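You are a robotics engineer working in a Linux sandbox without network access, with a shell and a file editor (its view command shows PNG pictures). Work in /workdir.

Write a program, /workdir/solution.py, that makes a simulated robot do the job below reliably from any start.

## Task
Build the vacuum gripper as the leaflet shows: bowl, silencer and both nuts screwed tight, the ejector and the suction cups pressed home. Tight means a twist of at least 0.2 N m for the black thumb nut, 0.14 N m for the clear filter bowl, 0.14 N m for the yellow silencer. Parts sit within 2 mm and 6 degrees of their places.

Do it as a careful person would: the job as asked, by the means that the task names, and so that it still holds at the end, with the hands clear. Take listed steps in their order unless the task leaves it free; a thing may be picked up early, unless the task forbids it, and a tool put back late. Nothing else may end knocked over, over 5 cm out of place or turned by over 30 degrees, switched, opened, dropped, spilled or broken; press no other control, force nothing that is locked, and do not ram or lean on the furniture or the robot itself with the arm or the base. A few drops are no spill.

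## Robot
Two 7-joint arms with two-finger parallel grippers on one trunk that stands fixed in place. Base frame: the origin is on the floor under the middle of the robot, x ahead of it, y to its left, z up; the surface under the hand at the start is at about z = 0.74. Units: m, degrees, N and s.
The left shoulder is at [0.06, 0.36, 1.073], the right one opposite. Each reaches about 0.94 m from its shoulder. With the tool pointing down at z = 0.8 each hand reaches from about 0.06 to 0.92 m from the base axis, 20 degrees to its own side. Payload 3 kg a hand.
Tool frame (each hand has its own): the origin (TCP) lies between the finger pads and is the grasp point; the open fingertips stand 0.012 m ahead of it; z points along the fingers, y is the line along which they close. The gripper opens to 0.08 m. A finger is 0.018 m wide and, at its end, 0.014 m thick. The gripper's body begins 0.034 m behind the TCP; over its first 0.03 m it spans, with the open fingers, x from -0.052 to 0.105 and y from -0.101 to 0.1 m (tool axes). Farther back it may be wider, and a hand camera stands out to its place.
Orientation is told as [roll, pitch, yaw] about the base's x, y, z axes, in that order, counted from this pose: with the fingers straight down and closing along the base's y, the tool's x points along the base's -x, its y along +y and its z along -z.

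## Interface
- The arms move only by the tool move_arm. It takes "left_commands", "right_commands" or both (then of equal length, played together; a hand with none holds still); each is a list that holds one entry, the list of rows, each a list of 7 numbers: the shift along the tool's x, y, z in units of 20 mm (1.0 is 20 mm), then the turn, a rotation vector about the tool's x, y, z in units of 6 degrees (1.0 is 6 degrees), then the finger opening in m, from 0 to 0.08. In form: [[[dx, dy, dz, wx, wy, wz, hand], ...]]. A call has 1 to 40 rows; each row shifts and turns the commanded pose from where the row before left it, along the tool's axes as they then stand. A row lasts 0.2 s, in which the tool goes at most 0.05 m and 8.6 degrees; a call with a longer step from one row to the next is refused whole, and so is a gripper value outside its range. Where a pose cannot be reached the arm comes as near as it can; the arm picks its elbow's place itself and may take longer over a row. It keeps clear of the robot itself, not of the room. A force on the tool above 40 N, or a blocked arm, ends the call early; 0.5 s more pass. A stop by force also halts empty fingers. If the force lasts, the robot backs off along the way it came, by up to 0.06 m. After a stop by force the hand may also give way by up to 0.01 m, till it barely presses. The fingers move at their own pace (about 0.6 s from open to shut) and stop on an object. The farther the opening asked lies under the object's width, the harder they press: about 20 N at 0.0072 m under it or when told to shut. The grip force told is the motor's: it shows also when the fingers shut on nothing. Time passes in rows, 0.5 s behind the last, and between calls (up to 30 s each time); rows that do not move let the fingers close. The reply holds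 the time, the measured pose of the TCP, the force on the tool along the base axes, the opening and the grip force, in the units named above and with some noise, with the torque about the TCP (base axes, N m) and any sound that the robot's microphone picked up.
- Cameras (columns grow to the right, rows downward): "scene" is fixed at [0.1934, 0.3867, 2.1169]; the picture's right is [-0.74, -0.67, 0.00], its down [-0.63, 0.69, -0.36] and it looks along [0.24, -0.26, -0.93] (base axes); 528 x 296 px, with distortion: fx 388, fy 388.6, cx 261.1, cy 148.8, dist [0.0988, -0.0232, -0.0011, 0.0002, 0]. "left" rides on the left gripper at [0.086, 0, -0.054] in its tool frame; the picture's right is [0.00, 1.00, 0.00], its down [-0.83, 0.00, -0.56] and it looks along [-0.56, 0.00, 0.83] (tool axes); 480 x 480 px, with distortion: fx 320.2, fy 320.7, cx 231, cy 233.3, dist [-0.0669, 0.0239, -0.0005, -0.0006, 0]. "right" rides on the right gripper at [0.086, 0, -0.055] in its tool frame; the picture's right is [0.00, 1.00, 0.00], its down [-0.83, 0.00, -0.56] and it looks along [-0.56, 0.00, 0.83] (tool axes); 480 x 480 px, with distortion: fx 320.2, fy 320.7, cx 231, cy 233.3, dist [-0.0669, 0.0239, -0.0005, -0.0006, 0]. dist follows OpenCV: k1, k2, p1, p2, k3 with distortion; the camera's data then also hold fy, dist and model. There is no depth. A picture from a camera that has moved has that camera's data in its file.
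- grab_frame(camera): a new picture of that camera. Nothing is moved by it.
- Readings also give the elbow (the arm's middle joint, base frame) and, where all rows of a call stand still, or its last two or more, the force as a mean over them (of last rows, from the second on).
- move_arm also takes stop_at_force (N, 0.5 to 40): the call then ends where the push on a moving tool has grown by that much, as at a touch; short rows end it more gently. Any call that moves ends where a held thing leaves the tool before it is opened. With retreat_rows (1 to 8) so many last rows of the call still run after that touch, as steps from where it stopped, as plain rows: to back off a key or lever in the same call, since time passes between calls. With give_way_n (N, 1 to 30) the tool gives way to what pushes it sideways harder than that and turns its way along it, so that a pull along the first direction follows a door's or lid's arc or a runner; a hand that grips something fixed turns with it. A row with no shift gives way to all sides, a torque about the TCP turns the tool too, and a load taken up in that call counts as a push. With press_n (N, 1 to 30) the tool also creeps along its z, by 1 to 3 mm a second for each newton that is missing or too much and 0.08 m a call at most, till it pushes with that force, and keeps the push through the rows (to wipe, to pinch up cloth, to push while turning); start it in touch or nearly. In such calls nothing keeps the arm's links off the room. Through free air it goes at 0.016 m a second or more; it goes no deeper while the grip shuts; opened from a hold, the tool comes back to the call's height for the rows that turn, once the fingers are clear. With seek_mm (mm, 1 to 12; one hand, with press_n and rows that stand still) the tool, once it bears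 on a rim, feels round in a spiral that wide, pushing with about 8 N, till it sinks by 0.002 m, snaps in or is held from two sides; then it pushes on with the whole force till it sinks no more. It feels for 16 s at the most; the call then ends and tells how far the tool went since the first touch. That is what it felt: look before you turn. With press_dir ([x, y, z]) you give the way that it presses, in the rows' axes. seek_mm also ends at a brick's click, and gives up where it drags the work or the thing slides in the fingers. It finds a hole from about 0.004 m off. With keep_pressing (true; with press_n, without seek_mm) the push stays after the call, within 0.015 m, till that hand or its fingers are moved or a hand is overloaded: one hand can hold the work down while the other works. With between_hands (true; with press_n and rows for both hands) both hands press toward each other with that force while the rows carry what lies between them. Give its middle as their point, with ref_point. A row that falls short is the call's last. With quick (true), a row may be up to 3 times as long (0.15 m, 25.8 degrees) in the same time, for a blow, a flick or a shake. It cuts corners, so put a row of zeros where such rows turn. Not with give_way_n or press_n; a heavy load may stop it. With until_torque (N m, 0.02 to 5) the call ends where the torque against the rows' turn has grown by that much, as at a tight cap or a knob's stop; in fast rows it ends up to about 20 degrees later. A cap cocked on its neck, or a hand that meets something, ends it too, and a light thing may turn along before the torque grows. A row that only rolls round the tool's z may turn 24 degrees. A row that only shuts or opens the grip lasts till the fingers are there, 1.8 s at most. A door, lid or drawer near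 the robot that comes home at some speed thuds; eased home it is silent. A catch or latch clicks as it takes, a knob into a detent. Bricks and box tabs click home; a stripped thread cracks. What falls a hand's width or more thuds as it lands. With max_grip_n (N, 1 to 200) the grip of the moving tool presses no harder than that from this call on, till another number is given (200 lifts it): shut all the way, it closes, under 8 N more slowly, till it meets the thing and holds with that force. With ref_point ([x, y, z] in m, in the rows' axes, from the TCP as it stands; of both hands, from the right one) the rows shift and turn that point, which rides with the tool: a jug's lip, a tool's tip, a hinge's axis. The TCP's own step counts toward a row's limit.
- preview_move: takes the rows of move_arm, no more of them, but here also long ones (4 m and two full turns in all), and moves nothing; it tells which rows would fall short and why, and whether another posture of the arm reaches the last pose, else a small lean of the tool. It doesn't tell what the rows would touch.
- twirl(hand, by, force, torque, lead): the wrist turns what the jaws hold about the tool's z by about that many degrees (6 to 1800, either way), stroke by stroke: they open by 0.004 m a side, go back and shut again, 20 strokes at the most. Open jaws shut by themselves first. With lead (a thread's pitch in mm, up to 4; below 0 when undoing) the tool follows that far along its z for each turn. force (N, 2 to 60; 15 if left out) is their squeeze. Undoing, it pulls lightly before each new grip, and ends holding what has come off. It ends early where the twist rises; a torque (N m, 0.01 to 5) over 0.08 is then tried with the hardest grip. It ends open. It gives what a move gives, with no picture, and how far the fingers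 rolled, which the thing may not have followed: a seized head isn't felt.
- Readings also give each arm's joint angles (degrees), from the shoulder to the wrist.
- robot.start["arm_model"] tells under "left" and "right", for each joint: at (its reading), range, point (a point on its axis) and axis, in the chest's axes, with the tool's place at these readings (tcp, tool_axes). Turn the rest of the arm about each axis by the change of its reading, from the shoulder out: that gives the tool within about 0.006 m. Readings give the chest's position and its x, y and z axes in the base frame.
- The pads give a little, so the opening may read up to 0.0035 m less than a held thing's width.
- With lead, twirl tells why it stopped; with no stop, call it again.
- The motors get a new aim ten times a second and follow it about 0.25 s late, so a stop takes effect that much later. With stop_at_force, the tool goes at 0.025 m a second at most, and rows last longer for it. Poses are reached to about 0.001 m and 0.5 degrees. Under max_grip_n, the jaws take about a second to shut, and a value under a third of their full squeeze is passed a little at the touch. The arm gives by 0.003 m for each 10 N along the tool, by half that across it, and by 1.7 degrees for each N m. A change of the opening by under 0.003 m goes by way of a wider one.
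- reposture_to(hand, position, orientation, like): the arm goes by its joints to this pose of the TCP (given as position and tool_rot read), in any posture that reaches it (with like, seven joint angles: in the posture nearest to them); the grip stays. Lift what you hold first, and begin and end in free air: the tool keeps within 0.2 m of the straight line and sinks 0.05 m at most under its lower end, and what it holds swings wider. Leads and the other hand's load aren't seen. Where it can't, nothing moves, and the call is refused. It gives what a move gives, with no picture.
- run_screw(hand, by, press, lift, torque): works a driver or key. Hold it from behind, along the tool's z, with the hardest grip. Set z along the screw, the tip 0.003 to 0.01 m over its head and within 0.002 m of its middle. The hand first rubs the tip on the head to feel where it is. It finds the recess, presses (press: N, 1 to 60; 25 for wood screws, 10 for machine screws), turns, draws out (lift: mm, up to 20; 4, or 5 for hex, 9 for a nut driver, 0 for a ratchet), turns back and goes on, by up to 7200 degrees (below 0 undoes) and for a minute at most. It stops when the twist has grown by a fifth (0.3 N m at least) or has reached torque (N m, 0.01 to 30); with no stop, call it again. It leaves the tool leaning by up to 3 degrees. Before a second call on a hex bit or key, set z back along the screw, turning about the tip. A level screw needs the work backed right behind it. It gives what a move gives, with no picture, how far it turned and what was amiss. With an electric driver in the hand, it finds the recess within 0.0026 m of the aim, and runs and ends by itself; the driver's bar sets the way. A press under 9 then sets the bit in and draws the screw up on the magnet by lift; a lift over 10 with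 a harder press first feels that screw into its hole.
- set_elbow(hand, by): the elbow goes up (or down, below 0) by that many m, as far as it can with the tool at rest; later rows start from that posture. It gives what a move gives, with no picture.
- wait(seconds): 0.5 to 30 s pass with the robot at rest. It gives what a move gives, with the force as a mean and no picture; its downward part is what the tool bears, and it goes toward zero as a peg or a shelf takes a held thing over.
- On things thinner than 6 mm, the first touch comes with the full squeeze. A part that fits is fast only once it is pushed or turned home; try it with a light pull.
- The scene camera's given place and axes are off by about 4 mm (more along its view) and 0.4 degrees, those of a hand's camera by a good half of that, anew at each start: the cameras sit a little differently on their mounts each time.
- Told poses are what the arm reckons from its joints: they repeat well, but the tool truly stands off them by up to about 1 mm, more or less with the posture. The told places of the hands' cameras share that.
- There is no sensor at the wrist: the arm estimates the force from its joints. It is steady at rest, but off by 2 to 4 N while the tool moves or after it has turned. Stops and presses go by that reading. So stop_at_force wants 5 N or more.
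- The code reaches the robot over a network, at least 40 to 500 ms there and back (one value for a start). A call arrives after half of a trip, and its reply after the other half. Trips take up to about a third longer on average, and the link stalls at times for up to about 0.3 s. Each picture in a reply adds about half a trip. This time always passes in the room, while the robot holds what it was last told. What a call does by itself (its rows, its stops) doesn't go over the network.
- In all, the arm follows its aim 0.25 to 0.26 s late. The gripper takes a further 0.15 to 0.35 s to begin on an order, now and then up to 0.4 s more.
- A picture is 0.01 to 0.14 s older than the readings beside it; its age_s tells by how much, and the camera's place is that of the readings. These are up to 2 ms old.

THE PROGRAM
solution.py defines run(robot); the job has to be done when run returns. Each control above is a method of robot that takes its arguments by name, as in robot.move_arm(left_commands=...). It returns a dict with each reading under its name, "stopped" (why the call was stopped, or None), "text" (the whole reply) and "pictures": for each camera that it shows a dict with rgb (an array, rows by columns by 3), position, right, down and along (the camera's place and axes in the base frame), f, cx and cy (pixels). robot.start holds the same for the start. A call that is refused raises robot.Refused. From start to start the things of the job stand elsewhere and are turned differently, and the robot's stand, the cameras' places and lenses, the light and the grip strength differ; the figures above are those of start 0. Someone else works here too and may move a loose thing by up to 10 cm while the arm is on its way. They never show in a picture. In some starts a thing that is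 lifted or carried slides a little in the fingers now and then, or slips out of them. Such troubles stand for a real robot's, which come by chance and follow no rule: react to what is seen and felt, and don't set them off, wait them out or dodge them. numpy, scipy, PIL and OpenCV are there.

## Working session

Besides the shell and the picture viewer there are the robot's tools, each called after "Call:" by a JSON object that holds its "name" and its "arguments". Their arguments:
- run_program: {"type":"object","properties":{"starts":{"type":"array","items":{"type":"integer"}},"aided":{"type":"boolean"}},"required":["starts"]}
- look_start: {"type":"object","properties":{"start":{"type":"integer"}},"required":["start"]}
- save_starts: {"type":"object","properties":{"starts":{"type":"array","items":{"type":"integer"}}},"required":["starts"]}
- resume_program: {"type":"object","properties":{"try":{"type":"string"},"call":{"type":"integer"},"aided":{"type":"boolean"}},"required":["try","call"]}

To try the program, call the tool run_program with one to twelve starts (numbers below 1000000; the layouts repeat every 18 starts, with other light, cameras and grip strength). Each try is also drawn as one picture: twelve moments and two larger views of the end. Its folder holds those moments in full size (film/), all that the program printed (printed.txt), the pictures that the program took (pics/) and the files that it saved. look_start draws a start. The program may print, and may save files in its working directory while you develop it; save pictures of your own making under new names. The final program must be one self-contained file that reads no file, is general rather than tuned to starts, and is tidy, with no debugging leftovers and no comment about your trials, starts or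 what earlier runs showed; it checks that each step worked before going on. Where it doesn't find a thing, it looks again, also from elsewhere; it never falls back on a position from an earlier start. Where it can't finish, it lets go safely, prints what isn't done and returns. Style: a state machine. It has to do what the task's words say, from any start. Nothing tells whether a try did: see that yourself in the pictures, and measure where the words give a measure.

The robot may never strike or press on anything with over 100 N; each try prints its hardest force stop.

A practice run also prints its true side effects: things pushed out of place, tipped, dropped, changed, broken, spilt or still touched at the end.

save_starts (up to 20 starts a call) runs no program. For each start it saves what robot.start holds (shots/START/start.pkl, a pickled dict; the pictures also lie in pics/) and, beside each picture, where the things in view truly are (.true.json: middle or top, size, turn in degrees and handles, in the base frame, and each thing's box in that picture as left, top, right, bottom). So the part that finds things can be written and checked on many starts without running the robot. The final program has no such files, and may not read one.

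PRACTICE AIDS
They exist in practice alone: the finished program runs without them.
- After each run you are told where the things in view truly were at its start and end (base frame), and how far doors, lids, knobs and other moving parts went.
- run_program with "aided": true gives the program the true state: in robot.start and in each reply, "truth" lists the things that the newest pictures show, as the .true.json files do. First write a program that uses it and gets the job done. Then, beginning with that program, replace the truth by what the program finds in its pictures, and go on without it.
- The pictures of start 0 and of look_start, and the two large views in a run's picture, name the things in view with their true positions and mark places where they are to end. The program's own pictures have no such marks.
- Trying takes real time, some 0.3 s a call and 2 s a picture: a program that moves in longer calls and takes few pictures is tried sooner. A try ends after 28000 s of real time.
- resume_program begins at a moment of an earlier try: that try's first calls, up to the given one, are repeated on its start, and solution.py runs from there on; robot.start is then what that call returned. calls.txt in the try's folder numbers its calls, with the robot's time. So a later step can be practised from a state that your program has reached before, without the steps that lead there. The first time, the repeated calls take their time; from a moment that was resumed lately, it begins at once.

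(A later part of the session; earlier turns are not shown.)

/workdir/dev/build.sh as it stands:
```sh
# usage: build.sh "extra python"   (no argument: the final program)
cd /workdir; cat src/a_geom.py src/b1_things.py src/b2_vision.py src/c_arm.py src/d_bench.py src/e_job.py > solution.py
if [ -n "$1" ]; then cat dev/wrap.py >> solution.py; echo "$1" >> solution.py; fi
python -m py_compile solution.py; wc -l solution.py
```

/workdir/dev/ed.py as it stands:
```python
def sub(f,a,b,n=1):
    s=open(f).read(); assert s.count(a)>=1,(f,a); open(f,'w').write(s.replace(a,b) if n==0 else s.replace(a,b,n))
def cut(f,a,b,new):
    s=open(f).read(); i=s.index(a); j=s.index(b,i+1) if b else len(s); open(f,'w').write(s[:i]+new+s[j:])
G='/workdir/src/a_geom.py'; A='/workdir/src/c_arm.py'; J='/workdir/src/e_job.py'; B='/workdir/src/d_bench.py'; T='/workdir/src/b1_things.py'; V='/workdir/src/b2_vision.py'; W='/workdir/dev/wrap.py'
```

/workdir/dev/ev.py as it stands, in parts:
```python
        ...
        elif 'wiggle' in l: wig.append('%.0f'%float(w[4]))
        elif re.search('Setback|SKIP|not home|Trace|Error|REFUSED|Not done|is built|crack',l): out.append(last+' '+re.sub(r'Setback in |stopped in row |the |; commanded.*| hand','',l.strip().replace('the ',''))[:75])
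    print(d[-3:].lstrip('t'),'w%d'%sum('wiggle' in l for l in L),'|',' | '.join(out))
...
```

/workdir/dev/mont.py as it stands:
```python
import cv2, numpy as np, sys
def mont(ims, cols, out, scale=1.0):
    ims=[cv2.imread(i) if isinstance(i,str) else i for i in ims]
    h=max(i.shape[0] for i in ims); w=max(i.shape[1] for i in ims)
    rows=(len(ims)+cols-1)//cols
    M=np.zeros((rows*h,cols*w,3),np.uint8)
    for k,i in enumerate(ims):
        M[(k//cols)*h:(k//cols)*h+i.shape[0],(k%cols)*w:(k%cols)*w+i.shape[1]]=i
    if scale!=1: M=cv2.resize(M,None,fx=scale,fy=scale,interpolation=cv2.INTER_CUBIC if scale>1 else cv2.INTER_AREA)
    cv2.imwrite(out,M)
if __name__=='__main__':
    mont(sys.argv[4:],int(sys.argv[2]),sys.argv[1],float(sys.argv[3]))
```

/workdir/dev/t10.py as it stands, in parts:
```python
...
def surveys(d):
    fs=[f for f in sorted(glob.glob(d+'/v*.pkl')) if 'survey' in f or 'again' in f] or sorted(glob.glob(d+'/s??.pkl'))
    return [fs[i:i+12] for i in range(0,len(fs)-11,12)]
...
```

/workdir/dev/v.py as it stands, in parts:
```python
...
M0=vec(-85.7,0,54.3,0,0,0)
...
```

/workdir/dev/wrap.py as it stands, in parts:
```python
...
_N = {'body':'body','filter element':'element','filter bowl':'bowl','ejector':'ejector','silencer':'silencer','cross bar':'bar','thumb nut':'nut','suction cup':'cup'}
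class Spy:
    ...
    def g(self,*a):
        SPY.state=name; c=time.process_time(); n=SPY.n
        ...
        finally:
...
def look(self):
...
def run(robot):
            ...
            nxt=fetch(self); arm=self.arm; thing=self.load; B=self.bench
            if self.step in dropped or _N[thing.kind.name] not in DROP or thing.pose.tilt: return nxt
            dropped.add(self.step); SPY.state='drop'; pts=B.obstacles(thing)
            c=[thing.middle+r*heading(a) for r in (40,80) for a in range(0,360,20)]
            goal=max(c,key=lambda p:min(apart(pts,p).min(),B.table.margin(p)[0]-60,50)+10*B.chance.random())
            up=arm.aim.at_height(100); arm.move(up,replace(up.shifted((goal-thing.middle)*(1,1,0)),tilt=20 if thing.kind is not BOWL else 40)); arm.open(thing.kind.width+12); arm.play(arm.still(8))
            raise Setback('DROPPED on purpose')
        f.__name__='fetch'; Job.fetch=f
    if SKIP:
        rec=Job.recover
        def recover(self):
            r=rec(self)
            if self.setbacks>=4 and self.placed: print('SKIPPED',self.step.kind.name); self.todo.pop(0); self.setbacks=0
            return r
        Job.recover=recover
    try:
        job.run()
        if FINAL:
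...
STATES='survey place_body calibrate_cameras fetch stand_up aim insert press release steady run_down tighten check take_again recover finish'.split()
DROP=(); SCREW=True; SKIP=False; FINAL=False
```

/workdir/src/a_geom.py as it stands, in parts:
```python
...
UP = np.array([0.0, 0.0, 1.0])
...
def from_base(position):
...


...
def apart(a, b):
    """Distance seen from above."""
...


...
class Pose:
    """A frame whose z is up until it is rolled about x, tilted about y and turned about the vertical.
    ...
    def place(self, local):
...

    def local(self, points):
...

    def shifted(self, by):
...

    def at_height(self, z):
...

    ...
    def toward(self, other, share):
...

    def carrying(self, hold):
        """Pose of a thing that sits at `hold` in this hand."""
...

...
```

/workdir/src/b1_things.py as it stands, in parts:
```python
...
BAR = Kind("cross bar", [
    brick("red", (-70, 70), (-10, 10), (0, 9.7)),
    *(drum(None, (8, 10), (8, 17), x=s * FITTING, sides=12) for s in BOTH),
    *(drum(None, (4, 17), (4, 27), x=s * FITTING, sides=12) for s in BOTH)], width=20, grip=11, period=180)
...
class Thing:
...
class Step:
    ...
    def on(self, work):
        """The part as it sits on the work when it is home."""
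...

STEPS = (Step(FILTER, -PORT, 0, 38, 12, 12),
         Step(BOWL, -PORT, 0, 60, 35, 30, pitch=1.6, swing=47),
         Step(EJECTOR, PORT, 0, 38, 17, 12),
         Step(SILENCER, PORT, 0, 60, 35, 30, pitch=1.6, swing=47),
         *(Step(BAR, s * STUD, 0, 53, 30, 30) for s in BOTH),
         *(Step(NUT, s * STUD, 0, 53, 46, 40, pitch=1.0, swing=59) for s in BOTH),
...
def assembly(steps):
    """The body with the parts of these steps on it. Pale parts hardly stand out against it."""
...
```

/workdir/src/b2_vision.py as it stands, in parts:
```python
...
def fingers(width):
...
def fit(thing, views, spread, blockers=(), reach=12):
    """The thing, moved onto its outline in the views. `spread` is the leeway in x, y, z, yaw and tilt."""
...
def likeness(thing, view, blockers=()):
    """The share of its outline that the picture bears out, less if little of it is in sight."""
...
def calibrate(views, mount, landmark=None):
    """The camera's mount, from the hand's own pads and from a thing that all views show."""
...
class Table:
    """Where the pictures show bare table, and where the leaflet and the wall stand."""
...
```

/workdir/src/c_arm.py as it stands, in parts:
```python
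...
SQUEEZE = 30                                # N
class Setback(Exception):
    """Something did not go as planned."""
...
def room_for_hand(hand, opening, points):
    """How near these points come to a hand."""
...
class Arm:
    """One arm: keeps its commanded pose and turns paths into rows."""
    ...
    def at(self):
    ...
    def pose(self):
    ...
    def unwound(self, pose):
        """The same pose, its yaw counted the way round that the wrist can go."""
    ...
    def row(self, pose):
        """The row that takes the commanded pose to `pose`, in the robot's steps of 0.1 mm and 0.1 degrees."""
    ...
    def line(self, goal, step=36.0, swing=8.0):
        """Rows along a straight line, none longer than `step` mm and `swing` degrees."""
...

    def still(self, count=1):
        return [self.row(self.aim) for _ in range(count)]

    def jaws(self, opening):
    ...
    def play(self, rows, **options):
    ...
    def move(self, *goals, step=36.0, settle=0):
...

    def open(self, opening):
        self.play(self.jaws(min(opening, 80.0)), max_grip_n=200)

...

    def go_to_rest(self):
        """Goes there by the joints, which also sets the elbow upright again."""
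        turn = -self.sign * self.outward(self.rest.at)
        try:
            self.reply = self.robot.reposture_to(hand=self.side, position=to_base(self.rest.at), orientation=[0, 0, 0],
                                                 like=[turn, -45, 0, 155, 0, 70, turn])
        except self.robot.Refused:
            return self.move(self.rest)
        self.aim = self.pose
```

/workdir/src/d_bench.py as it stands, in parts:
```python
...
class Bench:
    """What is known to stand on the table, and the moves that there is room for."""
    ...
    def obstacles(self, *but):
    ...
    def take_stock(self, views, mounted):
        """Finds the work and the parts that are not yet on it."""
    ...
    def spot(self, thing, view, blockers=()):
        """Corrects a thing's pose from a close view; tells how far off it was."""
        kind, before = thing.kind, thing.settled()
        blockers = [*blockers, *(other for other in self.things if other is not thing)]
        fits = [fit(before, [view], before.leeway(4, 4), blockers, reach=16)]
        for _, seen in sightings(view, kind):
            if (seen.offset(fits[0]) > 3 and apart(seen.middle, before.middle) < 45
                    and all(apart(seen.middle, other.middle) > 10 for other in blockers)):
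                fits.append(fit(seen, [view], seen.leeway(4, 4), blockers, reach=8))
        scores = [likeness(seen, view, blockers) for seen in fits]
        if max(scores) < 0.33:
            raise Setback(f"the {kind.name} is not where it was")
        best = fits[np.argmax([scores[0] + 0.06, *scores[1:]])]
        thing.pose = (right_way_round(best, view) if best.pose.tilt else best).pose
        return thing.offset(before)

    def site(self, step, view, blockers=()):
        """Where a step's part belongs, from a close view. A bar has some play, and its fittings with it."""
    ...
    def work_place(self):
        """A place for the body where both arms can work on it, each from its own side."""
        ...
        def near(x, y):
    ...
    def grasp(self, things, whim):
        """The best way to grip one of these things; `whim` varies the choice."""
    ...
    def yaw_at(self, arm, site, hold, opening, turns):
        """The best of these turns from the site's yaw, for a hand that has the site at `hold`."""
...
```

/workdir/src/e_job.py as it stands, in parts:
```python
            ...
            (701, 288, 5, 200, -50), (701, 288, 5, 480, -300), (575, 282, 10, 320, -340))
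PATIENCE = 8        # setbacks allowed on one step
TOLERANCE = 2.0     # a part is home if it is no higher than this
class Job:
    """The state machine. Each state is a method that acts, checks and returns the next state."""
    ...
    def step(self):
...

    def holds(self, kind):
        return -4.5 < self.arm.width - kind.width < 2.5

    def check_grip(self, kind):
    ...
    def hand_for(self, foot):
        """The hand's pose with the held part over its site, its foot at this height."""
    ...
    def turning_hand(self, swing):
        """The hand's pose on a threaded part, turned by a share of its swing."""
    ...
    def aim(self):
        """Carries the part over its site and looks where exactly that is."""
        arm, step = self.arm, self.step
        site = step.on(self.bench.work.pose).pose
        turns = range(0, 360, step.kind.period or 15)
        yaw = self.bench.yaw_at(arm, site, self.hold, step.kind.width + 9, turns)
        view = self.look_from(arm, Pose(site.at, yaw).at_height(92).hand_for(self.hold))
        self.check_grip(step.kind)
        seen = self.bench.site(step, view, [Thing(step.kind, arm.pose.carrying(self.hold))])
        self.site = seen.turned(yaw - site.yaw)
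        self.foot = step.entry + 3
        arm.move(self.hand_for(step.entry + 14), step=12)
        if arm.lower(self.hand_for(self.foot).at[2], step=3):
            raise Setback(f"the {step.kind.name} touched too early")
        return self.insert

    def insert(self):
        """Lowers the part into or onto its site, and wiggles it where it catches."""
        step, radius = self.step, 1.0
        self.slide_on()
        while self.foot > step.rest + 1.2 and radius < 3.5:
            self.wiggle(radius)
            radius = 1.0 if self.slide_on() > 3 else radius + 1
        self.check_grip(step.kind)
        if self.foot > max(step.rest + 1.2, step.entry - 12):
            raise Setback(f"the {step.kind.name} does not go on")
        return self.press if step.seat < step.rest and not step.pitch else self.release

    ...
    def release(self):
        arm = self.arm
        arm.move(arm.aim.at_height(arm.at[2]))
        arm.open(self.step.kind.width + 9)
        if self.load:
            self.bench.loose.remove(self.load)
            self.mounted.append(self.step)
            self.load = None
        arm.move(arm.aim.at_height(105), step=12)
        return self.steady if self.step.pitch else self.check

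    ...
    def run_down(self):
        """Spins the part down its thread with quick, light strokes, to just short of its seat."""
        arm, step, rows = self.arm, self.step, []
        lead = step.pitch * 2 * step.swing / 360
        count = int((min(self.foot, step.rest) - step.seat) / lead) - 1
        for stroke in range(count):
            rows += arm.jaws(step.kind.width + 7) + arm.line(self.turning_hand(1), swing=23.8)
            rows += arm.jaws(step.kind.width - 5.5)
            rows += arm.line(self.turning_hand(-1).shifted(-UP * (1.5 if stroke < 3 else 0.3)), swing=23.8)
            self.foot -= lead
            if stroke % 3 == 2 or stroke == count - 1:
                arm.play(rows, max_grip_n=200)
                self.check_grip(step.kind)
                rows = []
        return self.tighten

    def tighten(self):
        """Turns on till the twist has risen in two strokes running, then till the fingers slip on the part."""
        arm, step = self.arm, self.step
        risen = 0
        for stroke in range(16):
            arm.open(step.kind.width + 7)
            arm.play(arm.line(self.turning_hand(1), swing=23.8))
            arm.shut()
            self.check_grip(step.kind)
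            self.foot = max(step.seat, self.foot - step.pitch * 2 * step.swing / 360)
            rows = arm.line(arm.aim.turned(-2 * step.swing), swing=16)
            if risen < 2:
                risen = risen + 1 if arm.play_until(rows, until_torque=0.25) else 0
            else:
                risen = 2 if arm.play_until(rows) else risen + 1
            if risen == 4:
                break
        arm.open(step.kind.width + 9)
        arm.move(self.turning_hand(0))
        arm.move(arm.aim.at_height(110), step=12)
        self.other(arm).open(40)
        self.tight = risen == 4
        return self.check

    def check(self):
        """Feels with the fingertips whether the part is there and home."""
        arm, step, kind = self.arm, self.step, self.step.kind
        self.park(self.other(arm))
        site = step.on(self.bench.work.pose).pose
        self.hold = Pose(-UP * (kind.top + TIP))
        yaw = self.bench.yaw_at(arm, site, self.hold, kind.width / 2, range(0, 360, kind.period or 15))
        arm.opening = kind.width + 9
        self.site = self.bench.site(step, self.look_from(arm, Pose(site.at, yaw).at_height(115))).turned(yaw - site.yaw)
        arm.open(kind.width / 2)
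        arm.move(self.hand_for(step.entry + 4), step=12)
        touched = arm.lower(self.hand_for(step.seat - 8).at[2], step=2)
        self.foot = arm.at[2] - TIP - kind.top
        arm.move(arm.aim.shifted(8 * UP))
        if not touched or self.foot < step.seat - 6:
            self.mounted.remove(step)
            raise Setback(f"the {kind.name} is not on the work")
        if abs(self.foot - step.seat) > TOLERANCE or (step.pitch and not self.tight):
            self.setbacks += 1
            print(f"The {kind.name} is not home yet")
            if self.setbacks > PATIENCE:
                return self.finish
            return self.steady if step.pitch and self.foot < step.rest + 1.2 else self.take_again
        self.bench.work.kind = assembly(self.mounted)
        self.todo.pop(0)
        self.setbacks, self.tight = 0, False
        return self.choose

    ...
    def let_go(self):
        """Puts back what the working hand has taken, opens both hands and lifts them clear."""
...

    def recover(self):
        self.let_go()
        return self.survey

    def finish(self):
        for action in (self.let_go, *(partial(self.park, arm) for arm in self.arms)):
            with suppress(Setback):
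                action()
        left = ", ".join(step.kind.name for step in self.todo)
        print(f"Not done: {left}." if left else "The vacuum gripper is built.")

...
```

```bash
cd /workdir; cat > /tmp/e.py <<'EOF'
exec(open('dev/ed.py').read())
sub(A,"""    def still(self, count=1):""",'''    def spin(self, goal):
        """Rows that turn the hand quickly, which it may do only about its own axis."""
        upright = [self.row(Pose(self.aim.at, self.aim.yaw))] if self.aim.tilt or self.aim.roll else []
        return upright + self.line(goal, swing=23.8)

    def still(self, count=1):''')
cut(A,"    def open(self, opening):","    def go_to_rest",'''    def open(self, opening, squeeze=200):
        """Sets the fingers. If a jolt ends that early, they get some more time."""
        try:
            self.play(self.jaws(min(opening, 80.0)), max_grip_n=squeeze)
        except Stopped:
            self.play(self.still(4))

    def shut(self):
        self.open(0, SQUEEZE)

''')
sub(J,"""            rows += arm.jaws(step.kind.width + 7) + arm.line(self.turning_hand(1), swing=23.8)
            rows += arm.jaws(step.kind.width - 5.5)
            rows += arm.line(self.turning_hand(-1).shifted(-UP * (1.5 if stroke < 3 else 0.3)), swing=23.8)
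            self.foot -= lead
            if stroke % 3 == 2 or stroke == count - 1:
                arm.play(rows, max_grip_n=200)
                self.check_grip(step.kind)
                rows = []
""","""            rows += arm.jaws(step.kind.width + 7) + arm.spin(self.turning_hand(1))
            rows += arm.jaws(step.kind.width - 5.5)
            rows += arm.spin(self.turning_hand(-1).shifted(-UP * (1.5 if stroke < 3 else 0.3)))
            self.foot -= lead
            if stroke % 3 == 2 or stroke == count - 1:
                with suppress(Stopped):
                    arm.play(rows, max_grip_n=200)
                    self.check_grip(step.kind)
                rows = []
""")
sub(J,"arm.play(arm.line(self.turning_hand(1), swing=23.8))","arm.play(arm.spin(self.turning_hand(1)))")
sub(J,"self.foot = step.entry + 3","self.foot = step.entry + 6")
sub(J,"if self.foot > max(step.rest + 1.2, step.entry - 12):","if self.foot > (step.entry + step.rest) / 2 + 1:")
sub(J,"""        return self.press if step.seat < step.rest""","""        self.foot = min(self.foot, step.rest)
        return self.press if step.seat < step.rest""")
sub(J,"self.foot < step.seat - 6:","self.foot < step.seat - 3:")
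sub(J,"if abs(self.foot - step.seat) > TOLERANCE or","if self.foot > step.seat + TOLERANCE or")
sub(J,"PATIENCE = 8 ","PATIENCE = 12")
sub(J,"""    def recover(self):
        self.let_go()
        return self.survey
""",'''    def recover(self):
        """Frees the hands. A part that has left the fingers by the work may have fallen into its place."""
        load, work = self.load, self.bench.work
        lost = load not in (None, work) and not self.holds(load.kind) and apart(self.arm.at, work.middle) < 130
        self.let_go()
        if not lost:
            return self.survey
        self.count_as_mounted(load)
        return self.check
''')
sub(J,"""        if self.load:
            self.bench.loose.remove(self.load)
            self.mounted.append(self.step)
            self.load = None
""","""        if self.load:
            self.count_as_mounted(self.load)
""")
sub(J,"""    def holds(self, kind):""","""    def count_as_mounted(self, part):
        self.bench.loose.remove(part)
        self.mounted.append(self.step)
        self.load = None

    def holds(self, kind):""")
sub(B,"if max(scores) < 0.33:","if max(scores) < (0.7 if kind is BAR else 0.33):")
sub(W,"""    if SKIP:
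""","""    if OVER:
        aim=Job.aim; dropped=set(); rng=np.random.default_rng(int(robot.start['pictures']['left']['f']*1000))
        def a(self):
            arm=self.arm; thing=self.load
            if thing.kind in dropped or _N[thing.kind.name] not in OVER or rng.random()>1/sum(s.kind is thing.kind for s in self.todo): return aim(self)
            dropped.add(thing.kind); SPY.state='drop'; site=self.step.on(self.bench.work.pose).pose
            yaw=self.bench.yaw_at(arm,site,self.hold,thing.kind.width+9,range(0,360,thing.kind.period or 15))
            goal=arm.unwound(Pose(site.at,yaw).hand_for(self.hold).at_height(140)); up=arm.aim.at_height(140)
            back=rng.uniform(0,50); arm.move(up,goal.toward(up,back/apart(goal.at,up.at))); arm.open(thing.kind.width+12); arm.play(arm.still(4)); arm.shut(); arm.look()
            print('   FELL %s back %.0f'%(thing.kind.name,back),(lambda t:t and (self.bench.work.pose.local(from_base(t['centre'])),t['tilt'],t['yaw']))(SPY.near(_N[thing.kind.name],arm.aim.carrying(self.hold).at)))
            raise Setback('DROPPED on purpose')
        a.__name__='aim'; Job.aim=a
    if SKIP:
""")
sub(W,"DROP=();","DROP=(); OVER=();")
sub(W,"if self.setbacks>=4 and self.placed: print('SKIPPED',self.step.kind.name); self.todo.pop(0); self.setbacks=0","if self.setbacks>=5 and self.placed: print('SKIPPED',self.step.kind.name); self.todo.pop(0); self.setbacks=0; return self.survey")
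EOF
python /tmp/e.py; sh dev/build.sh "SCREW=False; SKIP=True; OVER=('element','bowl','ejector','silencer','bar','nut','cup')"
```

```text
1510 solution.py
```

Call:
{"name": "run_program", "arguments": {"starts": [94,95,96,97], "aided": true}}

```text
start 94: the program ran to its end; ended at 1803 s after 1092 calls; force stops 0; side effects: grip silencer on the floor; picture: runs/026_start94/film.png
truly, at the start (base frame, m): silver gripper body middle [0.412, 0.127, 0.766], turned 117.0 degrees; red cross bar middle [0.589, 0.103, 0.753], turned -85.0 degrees; red cross bar middle [0.675, 0.46, 0.753], turned -114.0 degrees; white filter element middle [0.74, 0.007, 0.764], turned 48.0 degrees; black thumb nut middle [0.593, 0.215, 0.748], turned 107.0 degrees; black thumb nut middle [0.765, 0.153, 0.748], turned 15.0 degrees; blue suction cup middle [0.584, 0.037, 0.752], turned 138.0 degrees; blue suction cup middle [0.736, -0.154, 0.752], turned 1.0 degrees; blue suction cup middle [0.505, -0.278, 0.752], turned -53.0 degrees; blue suction cup middle [0.636, 0.031, 0.752], turned -94.0 degrees; red ejector cartridge middle [0.676, -0.016, 0.764], turned -138.0 degrees; clear filter bowl middle [0.633, 0.28, 0.758], turned -126.0 degrees; yellow silencer middle [0.595, -0.194, 0.763], turned -57.0 degrees; black cartridge stand middle [0.555, -0.06, 0.749], turned -90.0 degrees
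truly, at the end (base frame, m): silver gripper body middle [0.43, 0.07, 0.766], turned 92.0 degrees; red cross bar middle [0.479, 0.051, 0.774], turned 125.0 degrees; red cross bar middle [0.428, 0.146, 0.783], turned -88.0 degrees; white filter element middle [0.47, -0.004, 0.749], turned 13.0 degrees; black thumb nut middle [0.529, 0.028, 0.748], turned 154.0 degrees; black thumb nut middle [0.427, 0.146, 0.794], turned -43.0 degrees; blue suction cup middle [0.507, 0.03, 0.753], turned 180.0 degrees; blue suction cup middle [0.37, 0.143, 0.8], turned -52.0 degrees; blue suction cup middle [0.376, -0.005, 0.752], turned -53.0 degrees; blue suction cup middle [0.486, 0.148, 0.799], turned -136.0 degrees; red ejector cartridge middle [0.429, 0.094, 0.776], turned 58.0 degrees; clear filter bowl middle [0.513, -0.018, 0.753], turned -71.0 degrees

start 95: the program ran to its end; ended at 1787 s after 1039 calls; force stops 0; side effects: none; picture: runs/026_start95/film.png
truly, at the start (base frame, m): silver gripper body middle [0.825, 0.224, 0.766], turned -136.0 degrees; red cross bar middle [0.613, 0.342, 0.753], turned -52.0 degrees; red cross bar middle [0.673, 0.162, 0.753], turned -9.0 degrees; white filter element middle [0.653, -0.169, 0.764], turned -18.0 degrees; black thumb nut middle [0.779, 0.455, 0.748], turned -117.0 degrees; black thumb nut middle [0.732, 0.406, 0.748], turned -99.0 degrees; blue suction cup middle [0.616, -0.053, 0.752], turned -147.0 degrees; blue suction cup middle [0.74, -0.185, 0.752], turned 107.0 degrees; blue suction cup middle [0.575, -0.133, 0.752], turned 11.0 degrees; blue suction cup middle [0.783, -0.257, 0.752], turned -154.0 degrees; red ejector cartridge middle [0.894, -0.266, 0.764], turned -91.0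 degrees; clear filter bowl middle [0.731, -0.026, 0.758], turned -92.0 degrees; yellow silencer middle [0.819, -0.004, 0.763], turned 27.0 degrees; black cartridge stand middle [0.705, -0.11, 0.749], turned -90.0 degrees
truly, at the end (base frame, m): silver gripper body middle [0.5, 0.074, 0.766], turned -89.0 degrees; red cross bar middle [0.503, -0.002, 0.783], turned -89.0 degrees; red cross bar middle [0.564, 0.097, 0.764], turned 92.0 degrees; black thumb nut middle [0.498, 0.15, 0.794], turned -147.0 degrees; black thumb nut middle [0.502, -0.002, 0.794], turned 29.0 degrees; blue suction cup middle [0.443, 0.147, 0.752], turned 127.0 degrees; blue suction cup middle [0.554, 0.15, 0.776], turned -144.0 degrees; blue suction cup middle [0.555, 0.158, 0.752], turned 123.0 degrees; blue suction cup middle [0.445, -0.003, 0.8], turned -151.0 degrees; clear filter bowl middle [0.5, 0.098, 0.793], turned 94.0 degrees; yellow silencer middle [0.501, 0.05, 0.798], turned -90.0 degrees

start 96: the program ran to its end; ended at 1895 s after 1069 calls; force stops 0; side effects: none; picture: runs/026_start96/film.png
truly, at the start (base frame, m): silver gripper body middle [0.608, 0.142, 0.766], turned 91.0 degrees; red cross bar middle [0.549, 0.342, 0.753], turned -74.0 degrees; red cross bar middle [0.697, 0.38, 0.753], turned 33.0 degrees; white filter element middle [0.514, -0.194, 0.764], turned -9.0 degrees; black thumb nut middle [0.48, 0.446, 0.748], turned 178.0 degrees; black thumb nut middle [0.69, 0.145, 0.748], turned -26.0 degrees; blue suction cup middle [0.611, -0.238, 0.752], turned -162.0 degrees; blue suction cup middle [0.699, -0.003, 0.752], turned -120.0 degrees; blue suction cup middle [0.466, 0.103, 0.752], turned 162.0 degrees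; blue suction cup middle [0.437, -0.007, 0.752], turned -157.0 degrees; red ejector cartridge middle [0.734, 0.252, 0.764], turned 115.0 degrees; clear filter bowl middle [0.651, -0.137, 0.758], turned -150.0 degrees; yellow silencer middle [0.688, -0.267, 0.763], turned 119.0 degrees; black cartridge stand middle [0.555, -0.06, 0.749], turned -90.0 degrees; leaflet middle [0.884, 0.033, 0.873], turned -85.0 degrees
truly, at the end (base frame, m): silver gripper body middle [0.339, 0.04, 0.766], turned 85.0 degrees; red cross bar middle [0.345, 0.116, 0.783], turned -96.0 degrees; red cross bar middle [0.346, -0.007, 0.783], turned 91.0 degrees; white filter element middle [0.428, -0.001, 0.746], turned -129.0 degrees; black thumb nut middle [0.593, -0.093, 0.752], turned -178.0 degrees; black thumb nut middle [0.333, -0.036, 0.794], turned -86.0 degrees; blue suction cup middle [0.271, -0.032, 0.752], turned -171.0 degrees; blue suction cup middle [0.403, 0.11, 0.8], turned -5.0 degrees; blue suction cup middle [0.395, -0.06, 0.752], turned 14.0 degrees; blue suction cup middle [0.461, 0.004, 0.752], turned -146.0 degrees; clear filter bowl middle [0.337, 0.016, 0.793], turned 141.0 degrees; yellow silencer middle [0.342, 0.064, 0.798], turned -18.0 degrees

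start 97: the program ran to its end; ended at 2648 s after 1282 calls; force stops 0; side effects: none; picture: runs/026_start97/film.png
truly, at the start (base frame, m): silver gripper body middle [0.635, 0.188, 0.766], turned -98.0 degrees; red cross bar middle [0.449, 0.382, 0.753], turned -101.0 degrees; red cross bar middle [0.745, 0.448, 0.753], turned 39.0 degrees; white filter element middle [0.535, 0.302, 0.764], turned 48.0 degrees; black thumb nut middle [0.618, 0.399, 0.748], turned 54.0 degrees; black thumb nut middle [0.552, 0.444, 0.748], turned -167.0 degrees; blue suction cup middle [0.525, 0.162, 0.752], turned -47.0 degrees; blue suction cup middle [0.813, 0.155, 0.752], turned -160.0 degrees; blue suction cup middle [0.799, -0.031, 0.752], turned 91.0 degrees; blue suction cup middle [0.628, -0.069, 0.752], turned -92.0 degrees; red ejector cartridge middle [0.716, 0.323, 0.764], turned 28.0 degrees; clear filter bowl middle [0.502, 0.258, 0.758], turned -44.0 degrees; yellow silencer middle [0.789, 0.213, 0.763], turned 73.0 degrees; black cartridge stand middle [0.605, -0.01, 0.749], turned -90.0 degrees
truly, at the end (base frame, m): silver gripper body middle [0.452, 0.022, 0.766], turned -91.0 degrees; red cross bar middle [0.447, 0.168, 0.75], turned -35.0 degrees; red cross bar middle [0.452, 0.098, 0.783], turned 89.0 degrees; black thumb nut middle [0.453, 0.098, 0.794], turned -52.0 degrees; black thumb nut middle [0.463, 0.137, 0.748], turned 152.0 degrees; blue suction cup middle [0.425, 0.127, 0.772], turned -59.0 degrees; blue suction cup middle [0.393, -0.051, 0.752], turned -148.0 degrees; blue suction cup middle [0.503, -0.084, 0.752], turned 84.0 degrees; blue suction cup middle [0.51, 0.097, 0.799], turned 12.0 degrees;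 red ejector cartridge middle [0.419, 0.027, 0.766], turned 84.0 degrees; clear filter bowl middle [0.452, 0.046, 0.793], turned -57.0 degrees; yellow silencer middle [0.527, 0.106, 0.753], turned -82.0 degrees
```

```bash
cd /workdir; sed -i "s/Setback|SKIP/FELL|Setback|SKIP/" dev/ev.py; python dev/ev.py runs/026* | sed 's/ | [0-9]* [a-z]* aim: DROPPED on purpose//g'
```

```text
94 w3 | 52 elem FELL filter element back 39 (array([-28.3, -35.5,  30.2]), 0, 21.0) | 68 elem check: filter element is not on work | 103 elem fetch: no filter element is in sight | 132 elem fetch: no filter element is in sight | 164 elem fetch: no filter element is in sight | 164 elem SKIPPED filter element | 195 bowl FELL filter bowl back 31 (array([ -0.1, -18.3,  48. ]), 0, -153.0) | 210 bowl check: filter bowl is not on work | 244 bowl fetch: no filter bowl is in sight | 276 bowl fetch: no filter bowl is in sight | 307 bowl fetch: no filter bowl is in sight | 307 bowl SKIPPED filter bowl | 336 ejec FELL ejector back 26 (array([ 175. , -209.9,    6. ]), 90, 121.0) | 351 ejec check: ejector is not on work | 399 ejec UP^0 | 434 sile FELL silencer back 33 (array([ -4.1, -17.4,  53.3]), 0, -29.0) | 450 sile check: silencer is not on work | 487 sile fetch: silencer is not where it was | 519 sile fetch: silencer is not where it was | 553 sile fetch: no silencer is in sight | 553 sile SKIPPED silencer | 584 bar FELL cross bar back 44 (array([-30.3, -38.9,  37. ]), 23, 123.0) | 596 bar The cross bar is not home yet | 605 bar take_again: cross bar is not in fingers | 614 bar The cross bar is not home yet | 647 bar take_again: cross bar is not in fingers | 652 bar SKIPPED cross bar | 704 nut FELL thumb nut back 41 (array([-43. , -93.9,   7.8]), 0, 152.0) | 717 nut The thumb nut is not home yet | 727 nut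 take_again: fingers met something on their way to thumb nut | 734 nut The thumb nut is not home yet | 766 nut take_again: fingers met something on their way to thumb nut | 769 nut SKIPPED thumb nut | 819 cup FELL suction cup back 4 (array([-39.9, -75.1,  13.4]), 77, 180.0) | 834 cup check: suction cup is not on work | 875 cup aim: body is not where it was | 920 cup aim: body is not where it was | 966 cup aim: body is not where it was | 968 cup SKIPPED suction cup | 1080 r The vacuum gripper is built.
95 w6 | 52 elem FELL filter element back 39 (array([10.9, 73.8,  6. ]), 90, 90.0) | 66 elem check: filter element is not on work | 104 elem fetch: no filter element is in sight | 136 elem fetch: no filter element is in sight | 173 elem UP^0 | 203 bowl FELL filter bowl back 31 (array([-8. , 74.3, 13.7]), 90, -89.0) | 219 bowl check: filter bowl is not on work | 265 bowl UP^0 | 270 bowl fetch: filter bowl is not where it was | 326 ejec FELL ejector back 26 (array([40.7, 57.6, 10.4]), 101, -105.0) | 343 ejec check: ejector is not on work | 388 ejec UP^0 | 424 sile FELL silencer back 33 (array([ 47.5, 143.9,  13.4]), 90, 39.0) | 440 sile check: silencer is not on work | 486 sile UP^90 | 499 sile UP^0 | 525 bar FELL cross bar back 44 (array([-47.9,  56.3,  32.2]), 90, 170.0) | 538 bar The cross bar is not home yet | 547 bar take_again: fingers met something on their way to cross bar | 555 bar The cross bar is not home yet | 588 bar take_again: fingers met something on their way to cross bar | 592 bar SKIPPED cross bar | 642 nut FELL thumb nut back 41 (array([-105.3,   27.8,    7.9]), 0, -125.0) | 658 nut check: thumb nut is not on work | 744 cup FELL suction cup back 4 (array([-73.2, -55.9,  12.2]), 0, 127.0) | 785 cup check: suction cup is not on work | 877 cup fetch: there is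 no room or no reach for next move | 909 cup fetch: no suction cup is in sight | 939 cup fetch: there is no room or no reach for next move | 971 cup fetch: there is no room or no reach for next move | 1002 cup fetch: there is no room or no reach for next move | 1003 cup SKIPPED suction cup | 1007 r The vacuum gripper is built.
96 w2 | 28 elem place_body: there is no room or no reach for next move | 58 elem place_body: there is no room or no reach for next move | 90 elem place_body: there is no room or no reach for next move | 144 elem FELL filter element back 39 (array([-51.6, -26.8,  30.1]), 0, 52.0) | 158 elem check: filter element is not on work | 164 elem SKIPPED filter element | 196 bowl FELL filter bowl back 31 (array([ 302.9, -262.7,   13.3]), 90, -113.0) | 213 bowl check: filter bowl is not on work | 251 bowl fetch: there is no room or no reach for next move | 284 bowl fetch: there is no room or no reach for next move | 325 bowl UP^90 | 340 bowl UP^0 | 372 ejec FELL ejector back 26 (array([ 25.4, -69. ,   9.4]), 98, -95.0) | 389 ejec check: ejector is not on work | 431 ejec UP^0 | 462 sile FELL silencer back 33 (array([ 12.6, -61.5,  17.3]), 100, 69.0) | 478 sile check: silencer is not on work | 523 sile UP^90 | 538 sile UP^0 | 564 bar FELL cross bar back 44 (array([-46.8, -10.3,  43. ]), 0, 91.0) | 609 nut FELL thumb nut back 41 (array([-110.8, -263.3,   12.7]), 90, -178.0) | 625 nut check: thumb nut is not on work | 684 nut fetch: no thumb nut is in sight | 714 nut fetch: no thumb nut is in sight | 744 nut fetch: no thumb nut is in sight | 774 nut fetch: no thumb nut is in sight | 806 nut fetch: no thumb nut is in sight | 806 nut SKIPPED thumb nut | 836 cup FELL suction cup back 4 (array([-94.3, -64.6,  12. ]), 69, 14.0) | 908 cup fetch: there is no room or no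 reach for next move | 940 cup fetch: there is no room or no reach for next move | 972 cup fetch: there is no room or no reach for next move | 1003 cup fetch: there is no room or no reach for next move | 1033 cup fetch: there is no room or no reach for next move | 1035 cup SKIPPED suction cup | 1039 r The vacuum gripper is built.
97 w2 | 52 elem FELL filter element back 39 (array([-38.9, 295.2,   5.7]), 90, 5.0) | 69 elem check: filter element is not on work | 112 elem UP^0 | 141 bowl FELL filter bowl back 31 (array([109.1,  88. ,  13.7]), 90, -90.0) | 158 bowl check: filter bowl is not on work | 201 bowl UP^90 | 214 bowl UP^0 | 244 ejec FELL ejector back 26 (array([ 2.9, 15.1, 54.4]), 0, -14.0) | 261 ejec check: ejector is not on work | 296 ejec fetch: no ejector is in sight | 326 ejec fetch: ejector is not where it was | 357 ejec fetch: ejector is not where it was | 359 ejec SKIPPED ejector | 390 sile fetch: silencer is not where it was | 423 sile FELL silencer back 33 (array([-86.1,  75.1,  13.4]), 90, -82.0) | 439 sile check: silencer is not on work | 474 sile fetch: there is no room or no reach for next move | 505 sile fetch: there is no room or no reach for next move | 505 sile SKIPPED silencer | 535 bar FELL cross bar back 44 (array([-146.8,   -5. ,   10.3]), 90, -32.0) | 550 bar check: cross bar is not on work | 609 bar fetch: there is no room or no reach for next move | 640 bar fetch: no cross bar is in sight | 670 bar fetch: no cross bar is in sight | 699 bar fetch: no cross bar is in sight | 730 bar fetch: no cross bar is in sight | 730 bar SKIPPED cross bar | 760 nut FELL thumb nut back 41 (array([-115.2,    9.3,    8.4]), 0, 152.0) | 776 nut check: thumb nut is not on work | 811 nut fetch: fingers met something on their way to thumb nut | 866 nut fetch: fingers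 met something on their way to thumb nut | 902 nut fetch: no thumb nut is in sight | 931 nut fetch: thumb nut is not where it was | 964 nut fetch: no thumb nut is in sight | 994 nut fetch: no thumb nut is in sight | 994 nut SKIPPED thumb nut | 1023 cup FELL suction cup back 4 (array([-104.3,  -28.6,   32.9]), 180, -59.0) | 1118 cup check: suction cup is not on work | 1155 cup fetch: there is no room or no reach for next move | 1186 cup fetch: there is no room or no reach for next move | 1216 cup fetch: there is no room or no reach for next move | 1247 cup fetch: there is no room or no reach for next move | 1248 cup SKIPPED suction cup | 1252 r The vacuum gripper is built.
```

```bash
cd /workdir; cat dev/t10.py; cat dev/v.py; cat dev/t9.py | head -50
```

```text
# offline: surveys -> found things vs truth
exec(open('dev/v.py').read())
import re
def surveys(d):
    fs=[f for f in sorted(glob.glob(d+'/v*.pkl')) if 'survey' in f or 'again' in f] or sorted(glob.glob(d+'/s??.pkl'))
    return [fs[i:i+12] for i in range(0,len(fs)-11,12)]
def truth_of(vs):
    T=[]
    for v in vs[::-1]:
        for t in v.d['truth']:
            k=next((k for n,k in KN.items() if n in t['name']),None)
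            if k and not any(u[0] is k and apart(u[1],from_base(t['centre']))<8 for u in T): T.append((k,from_base(t['centre']),t['tilt'],t['foot_top_z'][0]*1000-740))
    return T
if __name__=='__main__':
  for d in sys.argv[2:]:
    for fs in surveys(d)[slice(*eval(sys.argv[1]))]:
        vs=[load(f) for f in fs]
        for side in('left','right'):
            own=[v for v in vs if v.side==side]
            if not np.any(own[0].d.get('mount',M0)[3:]): calibrate(own,M0)
        B=Bench(()); t0=time.process_time(); B.take_stock(vs,[STEPS[i] for i in vs[0].d.get('mounted',[])]); t1=time.process_time(); T=truth_of(vs); out=[]; worst=0
        for k,c,tilt,foot in T:
            if foot>9: continue
            m=min((t for t in B.things if t.kind.name==k.name),key=lambda t:apart(t.middle,c),default=None)
            if not m or apart(m.middle,c)>8 or abs(m.pose.tilt-tilt)>10: out.append('%s%s^%d:%s'%(k.name[-7:],c[:2],tilt,m and '%.0fmm^%d'%(apart(m.middle,c),m.pose.tilt)))
            else: worst=max(worst,apart(m.middle,c))
        print(fs[0][5:22],'cpu%.1f n%d worst%.1f'%(t1-t0,len(B.loose),worst),' '.join(out),flush=True)
import pickle,glob,sys,time,os
sys.path.insert(0,'/workdir/dev')
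for _f in ('a_geom','b1_things','b2_vision','c_arm','d_bench','e_job'): exec(compile(open('/workdir/src/%s.py'%_f).read(),'/workdir/src/%s.py'%_f,'exec'))
from mont import mont
np.set_printoptions(suppress=True,precision=2,linewidth=200)
KN={'body':BODY,'element':FILTER,'bowl':BOWL,'ejector':EJECTOR,'silencer':SILENCER,'bar':BAR,'nut':NUT,'cup':CUP,'stand':STAND}
def true_thing(t):
    for n,k in KN.items():
        if n in t['name']:
            return Thing(k,Pose(vec(t['centre'][0]*1000,t['centre'][1]*1000,t['foot_top_z'][0]*1000-740),t['yaw']+(90 if k in(BAR,STAND) else 0)))
M0=vec(-85.7,0,54.3,0,0,0)
def load(f,mount=None):
    d=pickle.load(open(f,'rb')); side=d.get('side') or {'l':'left','r':'right'}[f[-5]]; r=d['read']
    rot=r[side+'_tool_rot']
    if mount is None: mount=d.get('mount',M0)
    if d['rgb'].ndim<3: d['rgb']=cv2.imdecode(d['rgb'],1)
    v=View(d,Pose(from_base(r[side+'_position']),rot[2],rot[1],rot[0]),r[side+'_gripper_width']*1000,mount[side] if isinstance(mount,dict) else mount)
    v.d=d; v.side=side; v.f=f; v.truth=[x for x in map(true_thing,d.get('truth',[])) if x]
    return v
def draw(v,things,scale=3,crop=None,blockers=()):
    im=cv2.resize(v.d['rgb'][...,::-1],None,fx=scale,fy=scale,interpolation=cv2.INTER_CUBIC)
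    for t in things:
        o=Outline(v,t,3,blockers)
        for p,s in zip(o.pixels,o.support): cv2.circle(im,tuple(int(x) for x in np.round((p+.5)*scale-.5)),1,(0,255,0) if s else (255,0,255),-1)
    if crop:
        c=v.project(things[0].middle); im=cv2.getRectSubPix(im,(crop,crop),tuple(float(x) for x in np.round(c*scale)))
    return im
# offline: stock taking + work place + grasp plans on the survey pictures
exec(open('dev/v.py').read())
for _f in ('c_arm','d_bench','e_job'): exec(compile(open('/workdir/src/%s.py'%_f).read(),'/workdir/src/%s.py'%_f,'exec'))
class R: pass
ims=[]
for s in map(int,sys.argv[1:]):
    R.start=pickle.load(open('shots/%d/start.pkl'%(s%18),'rb')); arms=Arm(R,'left'),Arm(R,'right'); B=Bench(arms)
    vs=[load(f) for f in sorted(glob.glob('runs/01[34]_start%d/s??.pkl'%s))]
    for side in('left','right'): calibrate([v for v in vs if v.side==side],M0)
    t0=time.process_time(); B.take_stock(vs,[]); t1=time.process_time(); P=B.work_place(); t2=time.process_time()
    out='%d n%d place %s %.0f |'%(s%18,len(B.loose),P.at[:2],P.yaw)
    im=np.uint8(np.clip(B.table.margins*3,0,120)+100*(B.table.margins>0))[...,None].repeat(3,2)
    def dots(pts,c):
        for p in ((pts-Table.CORNER)/5).astype(int):
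            if 0<=p[0]<240 and 0<=p[1]<340: im[p[0],p[1]]=c
    dots(B.obstacles(),(0,0,200))
    B.grasp([B.work],0); B.work.pose=P; dots(B.work.surface,(0,160,0)); ims.append(im[::-1,::-1])
    for i,st in enumerate(STEPS):
        g=B.grasp([t for t in B.loose if t.kind is st.kind],0); a,t,h=g.arm,g.thing,g.hand; room=room_for_hand(h,t.kind.width+16,B.obstacles(t))
        hold=Pose(h.local(t.pose.at_height(0).at),0,-h.tilt); B.loose.remove(t)
        if "-v" in os.environ.get("V",""): print(i,a.side,h,[(a.wrist_turn(st.on(P).pose.turned(u).hand_for(hold)),a.stretch(st.on(P).pose.turned(u).hand_for(hold))) for u in(0,180)],P)
        y=B.yaw_at(a,st.on(P).pose,hold,t.kind.width+9,range(0,360,t.kind.period or 15)); B.work.kind=assembly(STEPS[:i+1])
        out+=' %s%d%s>%d'%(a.side[0].upper(),h.tilt,'(%d)'%room if room<12 else '',wrap(y))
    print(out,'| %.1f %.1f %.1f'%(t1-t0,t2-t1,time.process_time()-t2),flush=True)
mont(ims,5,'view/a.png')
```

```bash
cd /workdir; cat > dev/t13.py <<'EOF'
# offline: first survey -> work place and its slack
exec(open('dev/t10.py').read().split("if __name__")[0])
class R: pass
def bench(d,i=0):
    s=int(d.split('start')[1]); R.start=pickle.load(open('shots/%d/start.pkl'%(s%18),'rb')); B=Bench((Arm(R,'left'),Arm(R,'right')))
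    vs=[load(f) for f in surveys(d)[i]]
    for side in('left','right'):
        own=[v for v in vs if v.side==side]
        if not np.any(own[0].d.get('mount',M0)[3:]): calibrate(own,M0)
    B.take_stock(vs,[STEPS[i] for i in vs[0].d.get('mounted',[])]); return B,vs
def plan_pic(B):
    im=np.uint8(np.clip(B.table.margins*3,0,120)+100*(B.table.margins>0))[...,None].repeat(3,2)
    for p in ((B.obstacles()-Table.CORNER)/5).astype(int):
        if 0<=p[0]<240 and 0<=p[1]<340: im[p[0],p[1]]=(0,0,200)
    return cv2.resize(im[::-1,::-1],None,fx=2,fy=2,interpolation=0)
if __name__=='__main__':
  ims=[]
  for d in sys.argv[1:]:
    B,vs=bench(d); edge=100+5*np.flatnonzero(B.table.margins[:,168]>0)[0]
    try: P=B.work_place(); o='%s %d'%(P.at[:2],P.yaw)
    except Setback as e: o='NO PLACE'
    try: g=B.grasp([B.work],0); o+=' grasp %s room %.0f'%(g.arm.side,room_for_hand(g.hand,56,B.obstacles(B.work)))
    except Setback: o+=' NO GRASP'
    print(d[-3:],int(d.split('start')[1])%18,'n',len(B.loose),'edge',edge,o,flush=True); ims.append(plan_pic(B))
  mont(ims[:2],2,'view/a.png')
EOF
python dev/t13.py runs/026_start96 runs/024_start78 runs/021_start60
```

```text
t96 6 n 13 edge 275 NO PLACE grasp left room 24
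t78 6 n 13 edge 275 [340.  40.] 85 grasp left room 24
t60 6 n 13 edge 270 [330.  30.] 90 grasp left room 24
```

View /workdir/view/a.png

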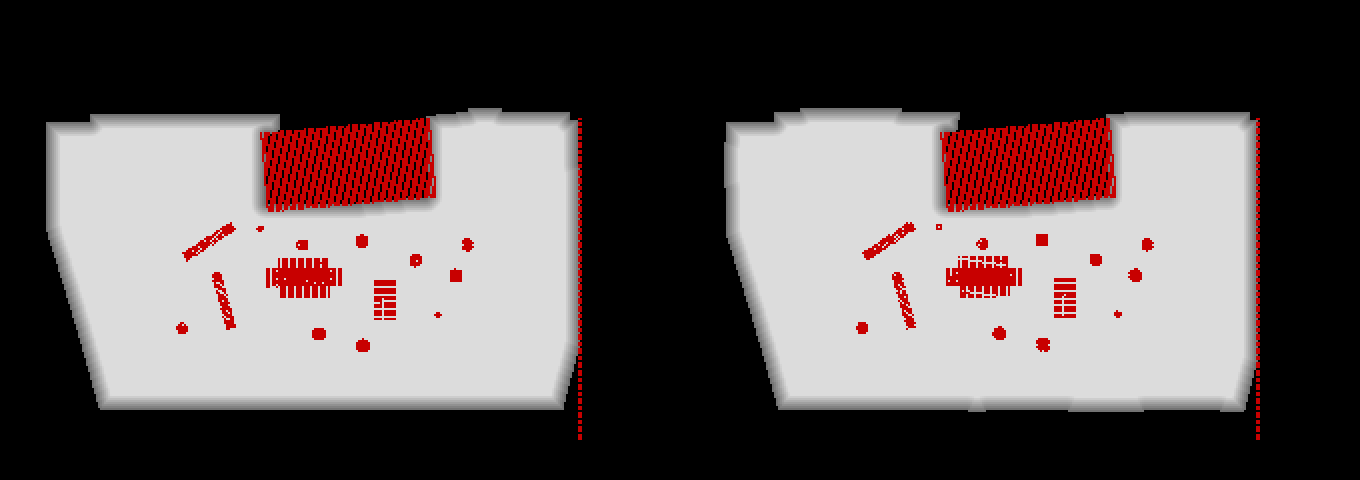

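```bash
cd /workdir; cat > dev/t14.py <<'EOF'
# likeness of the mounted part in the check views
exec(open('dev/v.py').read())
import collections
D=collections.defaultdict(list)
for d in sys.argv[1:]:
    for f in sorted(glob.glob(d+'/v*check.pkl')):
        v=load(f); st=STEPS[v.d['step']]; B=Bench(()); B.work=Thing(assembly([STEPS[i] for i in v.d['mounted'] if i!=v.d['step']]),Pose(*v.d['work']))
        try: site=B.site(st,v)
        except Setback: continue
        part=fit(Thing(st.kind,site.at_height(st.seat)),[v],(1,1,0.5,1.5*(st.kind is BAR),0),reach=5)
        D[st.kind.name].append((round(float(likeness(part,v)),2),d[-2:]+f.split('/')[-1][1:5]))
for k,v in D.items(): v.sort(); print(k,len(v),v[:5],'med',v[len(v)//2][0])
EOF
python dev/t14.py runs/025*; python dev/t14.py runs/026* | grep "bar\|nut\|cup"
```

```text
filter element 11 [(0.0, '820072'), (0.0, '840071'), (0.0, '850069'), (0.0, '870071'), (0.0, '920071')] med 0.0
filter bowl 11 [(0.03, '830139'), (0.04, '910138'), (0.04, '920135'), (0.05, '850137'), (0.05, '930141')] med 0.06
ejector 11 [(0.4, '890170'), (0.43, '820174'), (0.43, '840171'), (0.43, '860168'), (0.43, '870163')] med 0.43
silencer 11 [(0.78, '870223'), (0.86, '830242'), (0.86, '850233'), (0.9, '840239'), (0.9, '890245')] med 0.9
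cross bar 22 [(0.69, '840281'), (0.7, '910269'), (0.7, '910290'), (0.71, '830264'), (0.73, '830287')] med 0.83
thumb nut 28 [(0.24, '870449'), (0.32, '840605'), (0.33, '840711'), (0.33, '850440'), (0.34, '820354')] med 0.64
suction cup 44 [(0.86, '870566'), (0.88, '830545'), (0.89, '820502'), (0.9, '830482'), (0.9, '890562')] med 0.91
cross bar 10 [(0.0, '940601'), (0.0, '940643'), (0.0, '950543'), (0.0, '950584'), (0.0, '960583')] med 0.0
thumb nut 8 [(0.0, '940723'), (0.0, '940762'), (0.0, '950660'), (0.0, '970778'), (0.56, '970862')] med 0.56
suction cup 12 [(0.0, '940836'), (0.0, '941026'), (0.0, '950763'), (0.0, '960853'), (0.0, '960878')] med 0.0
```

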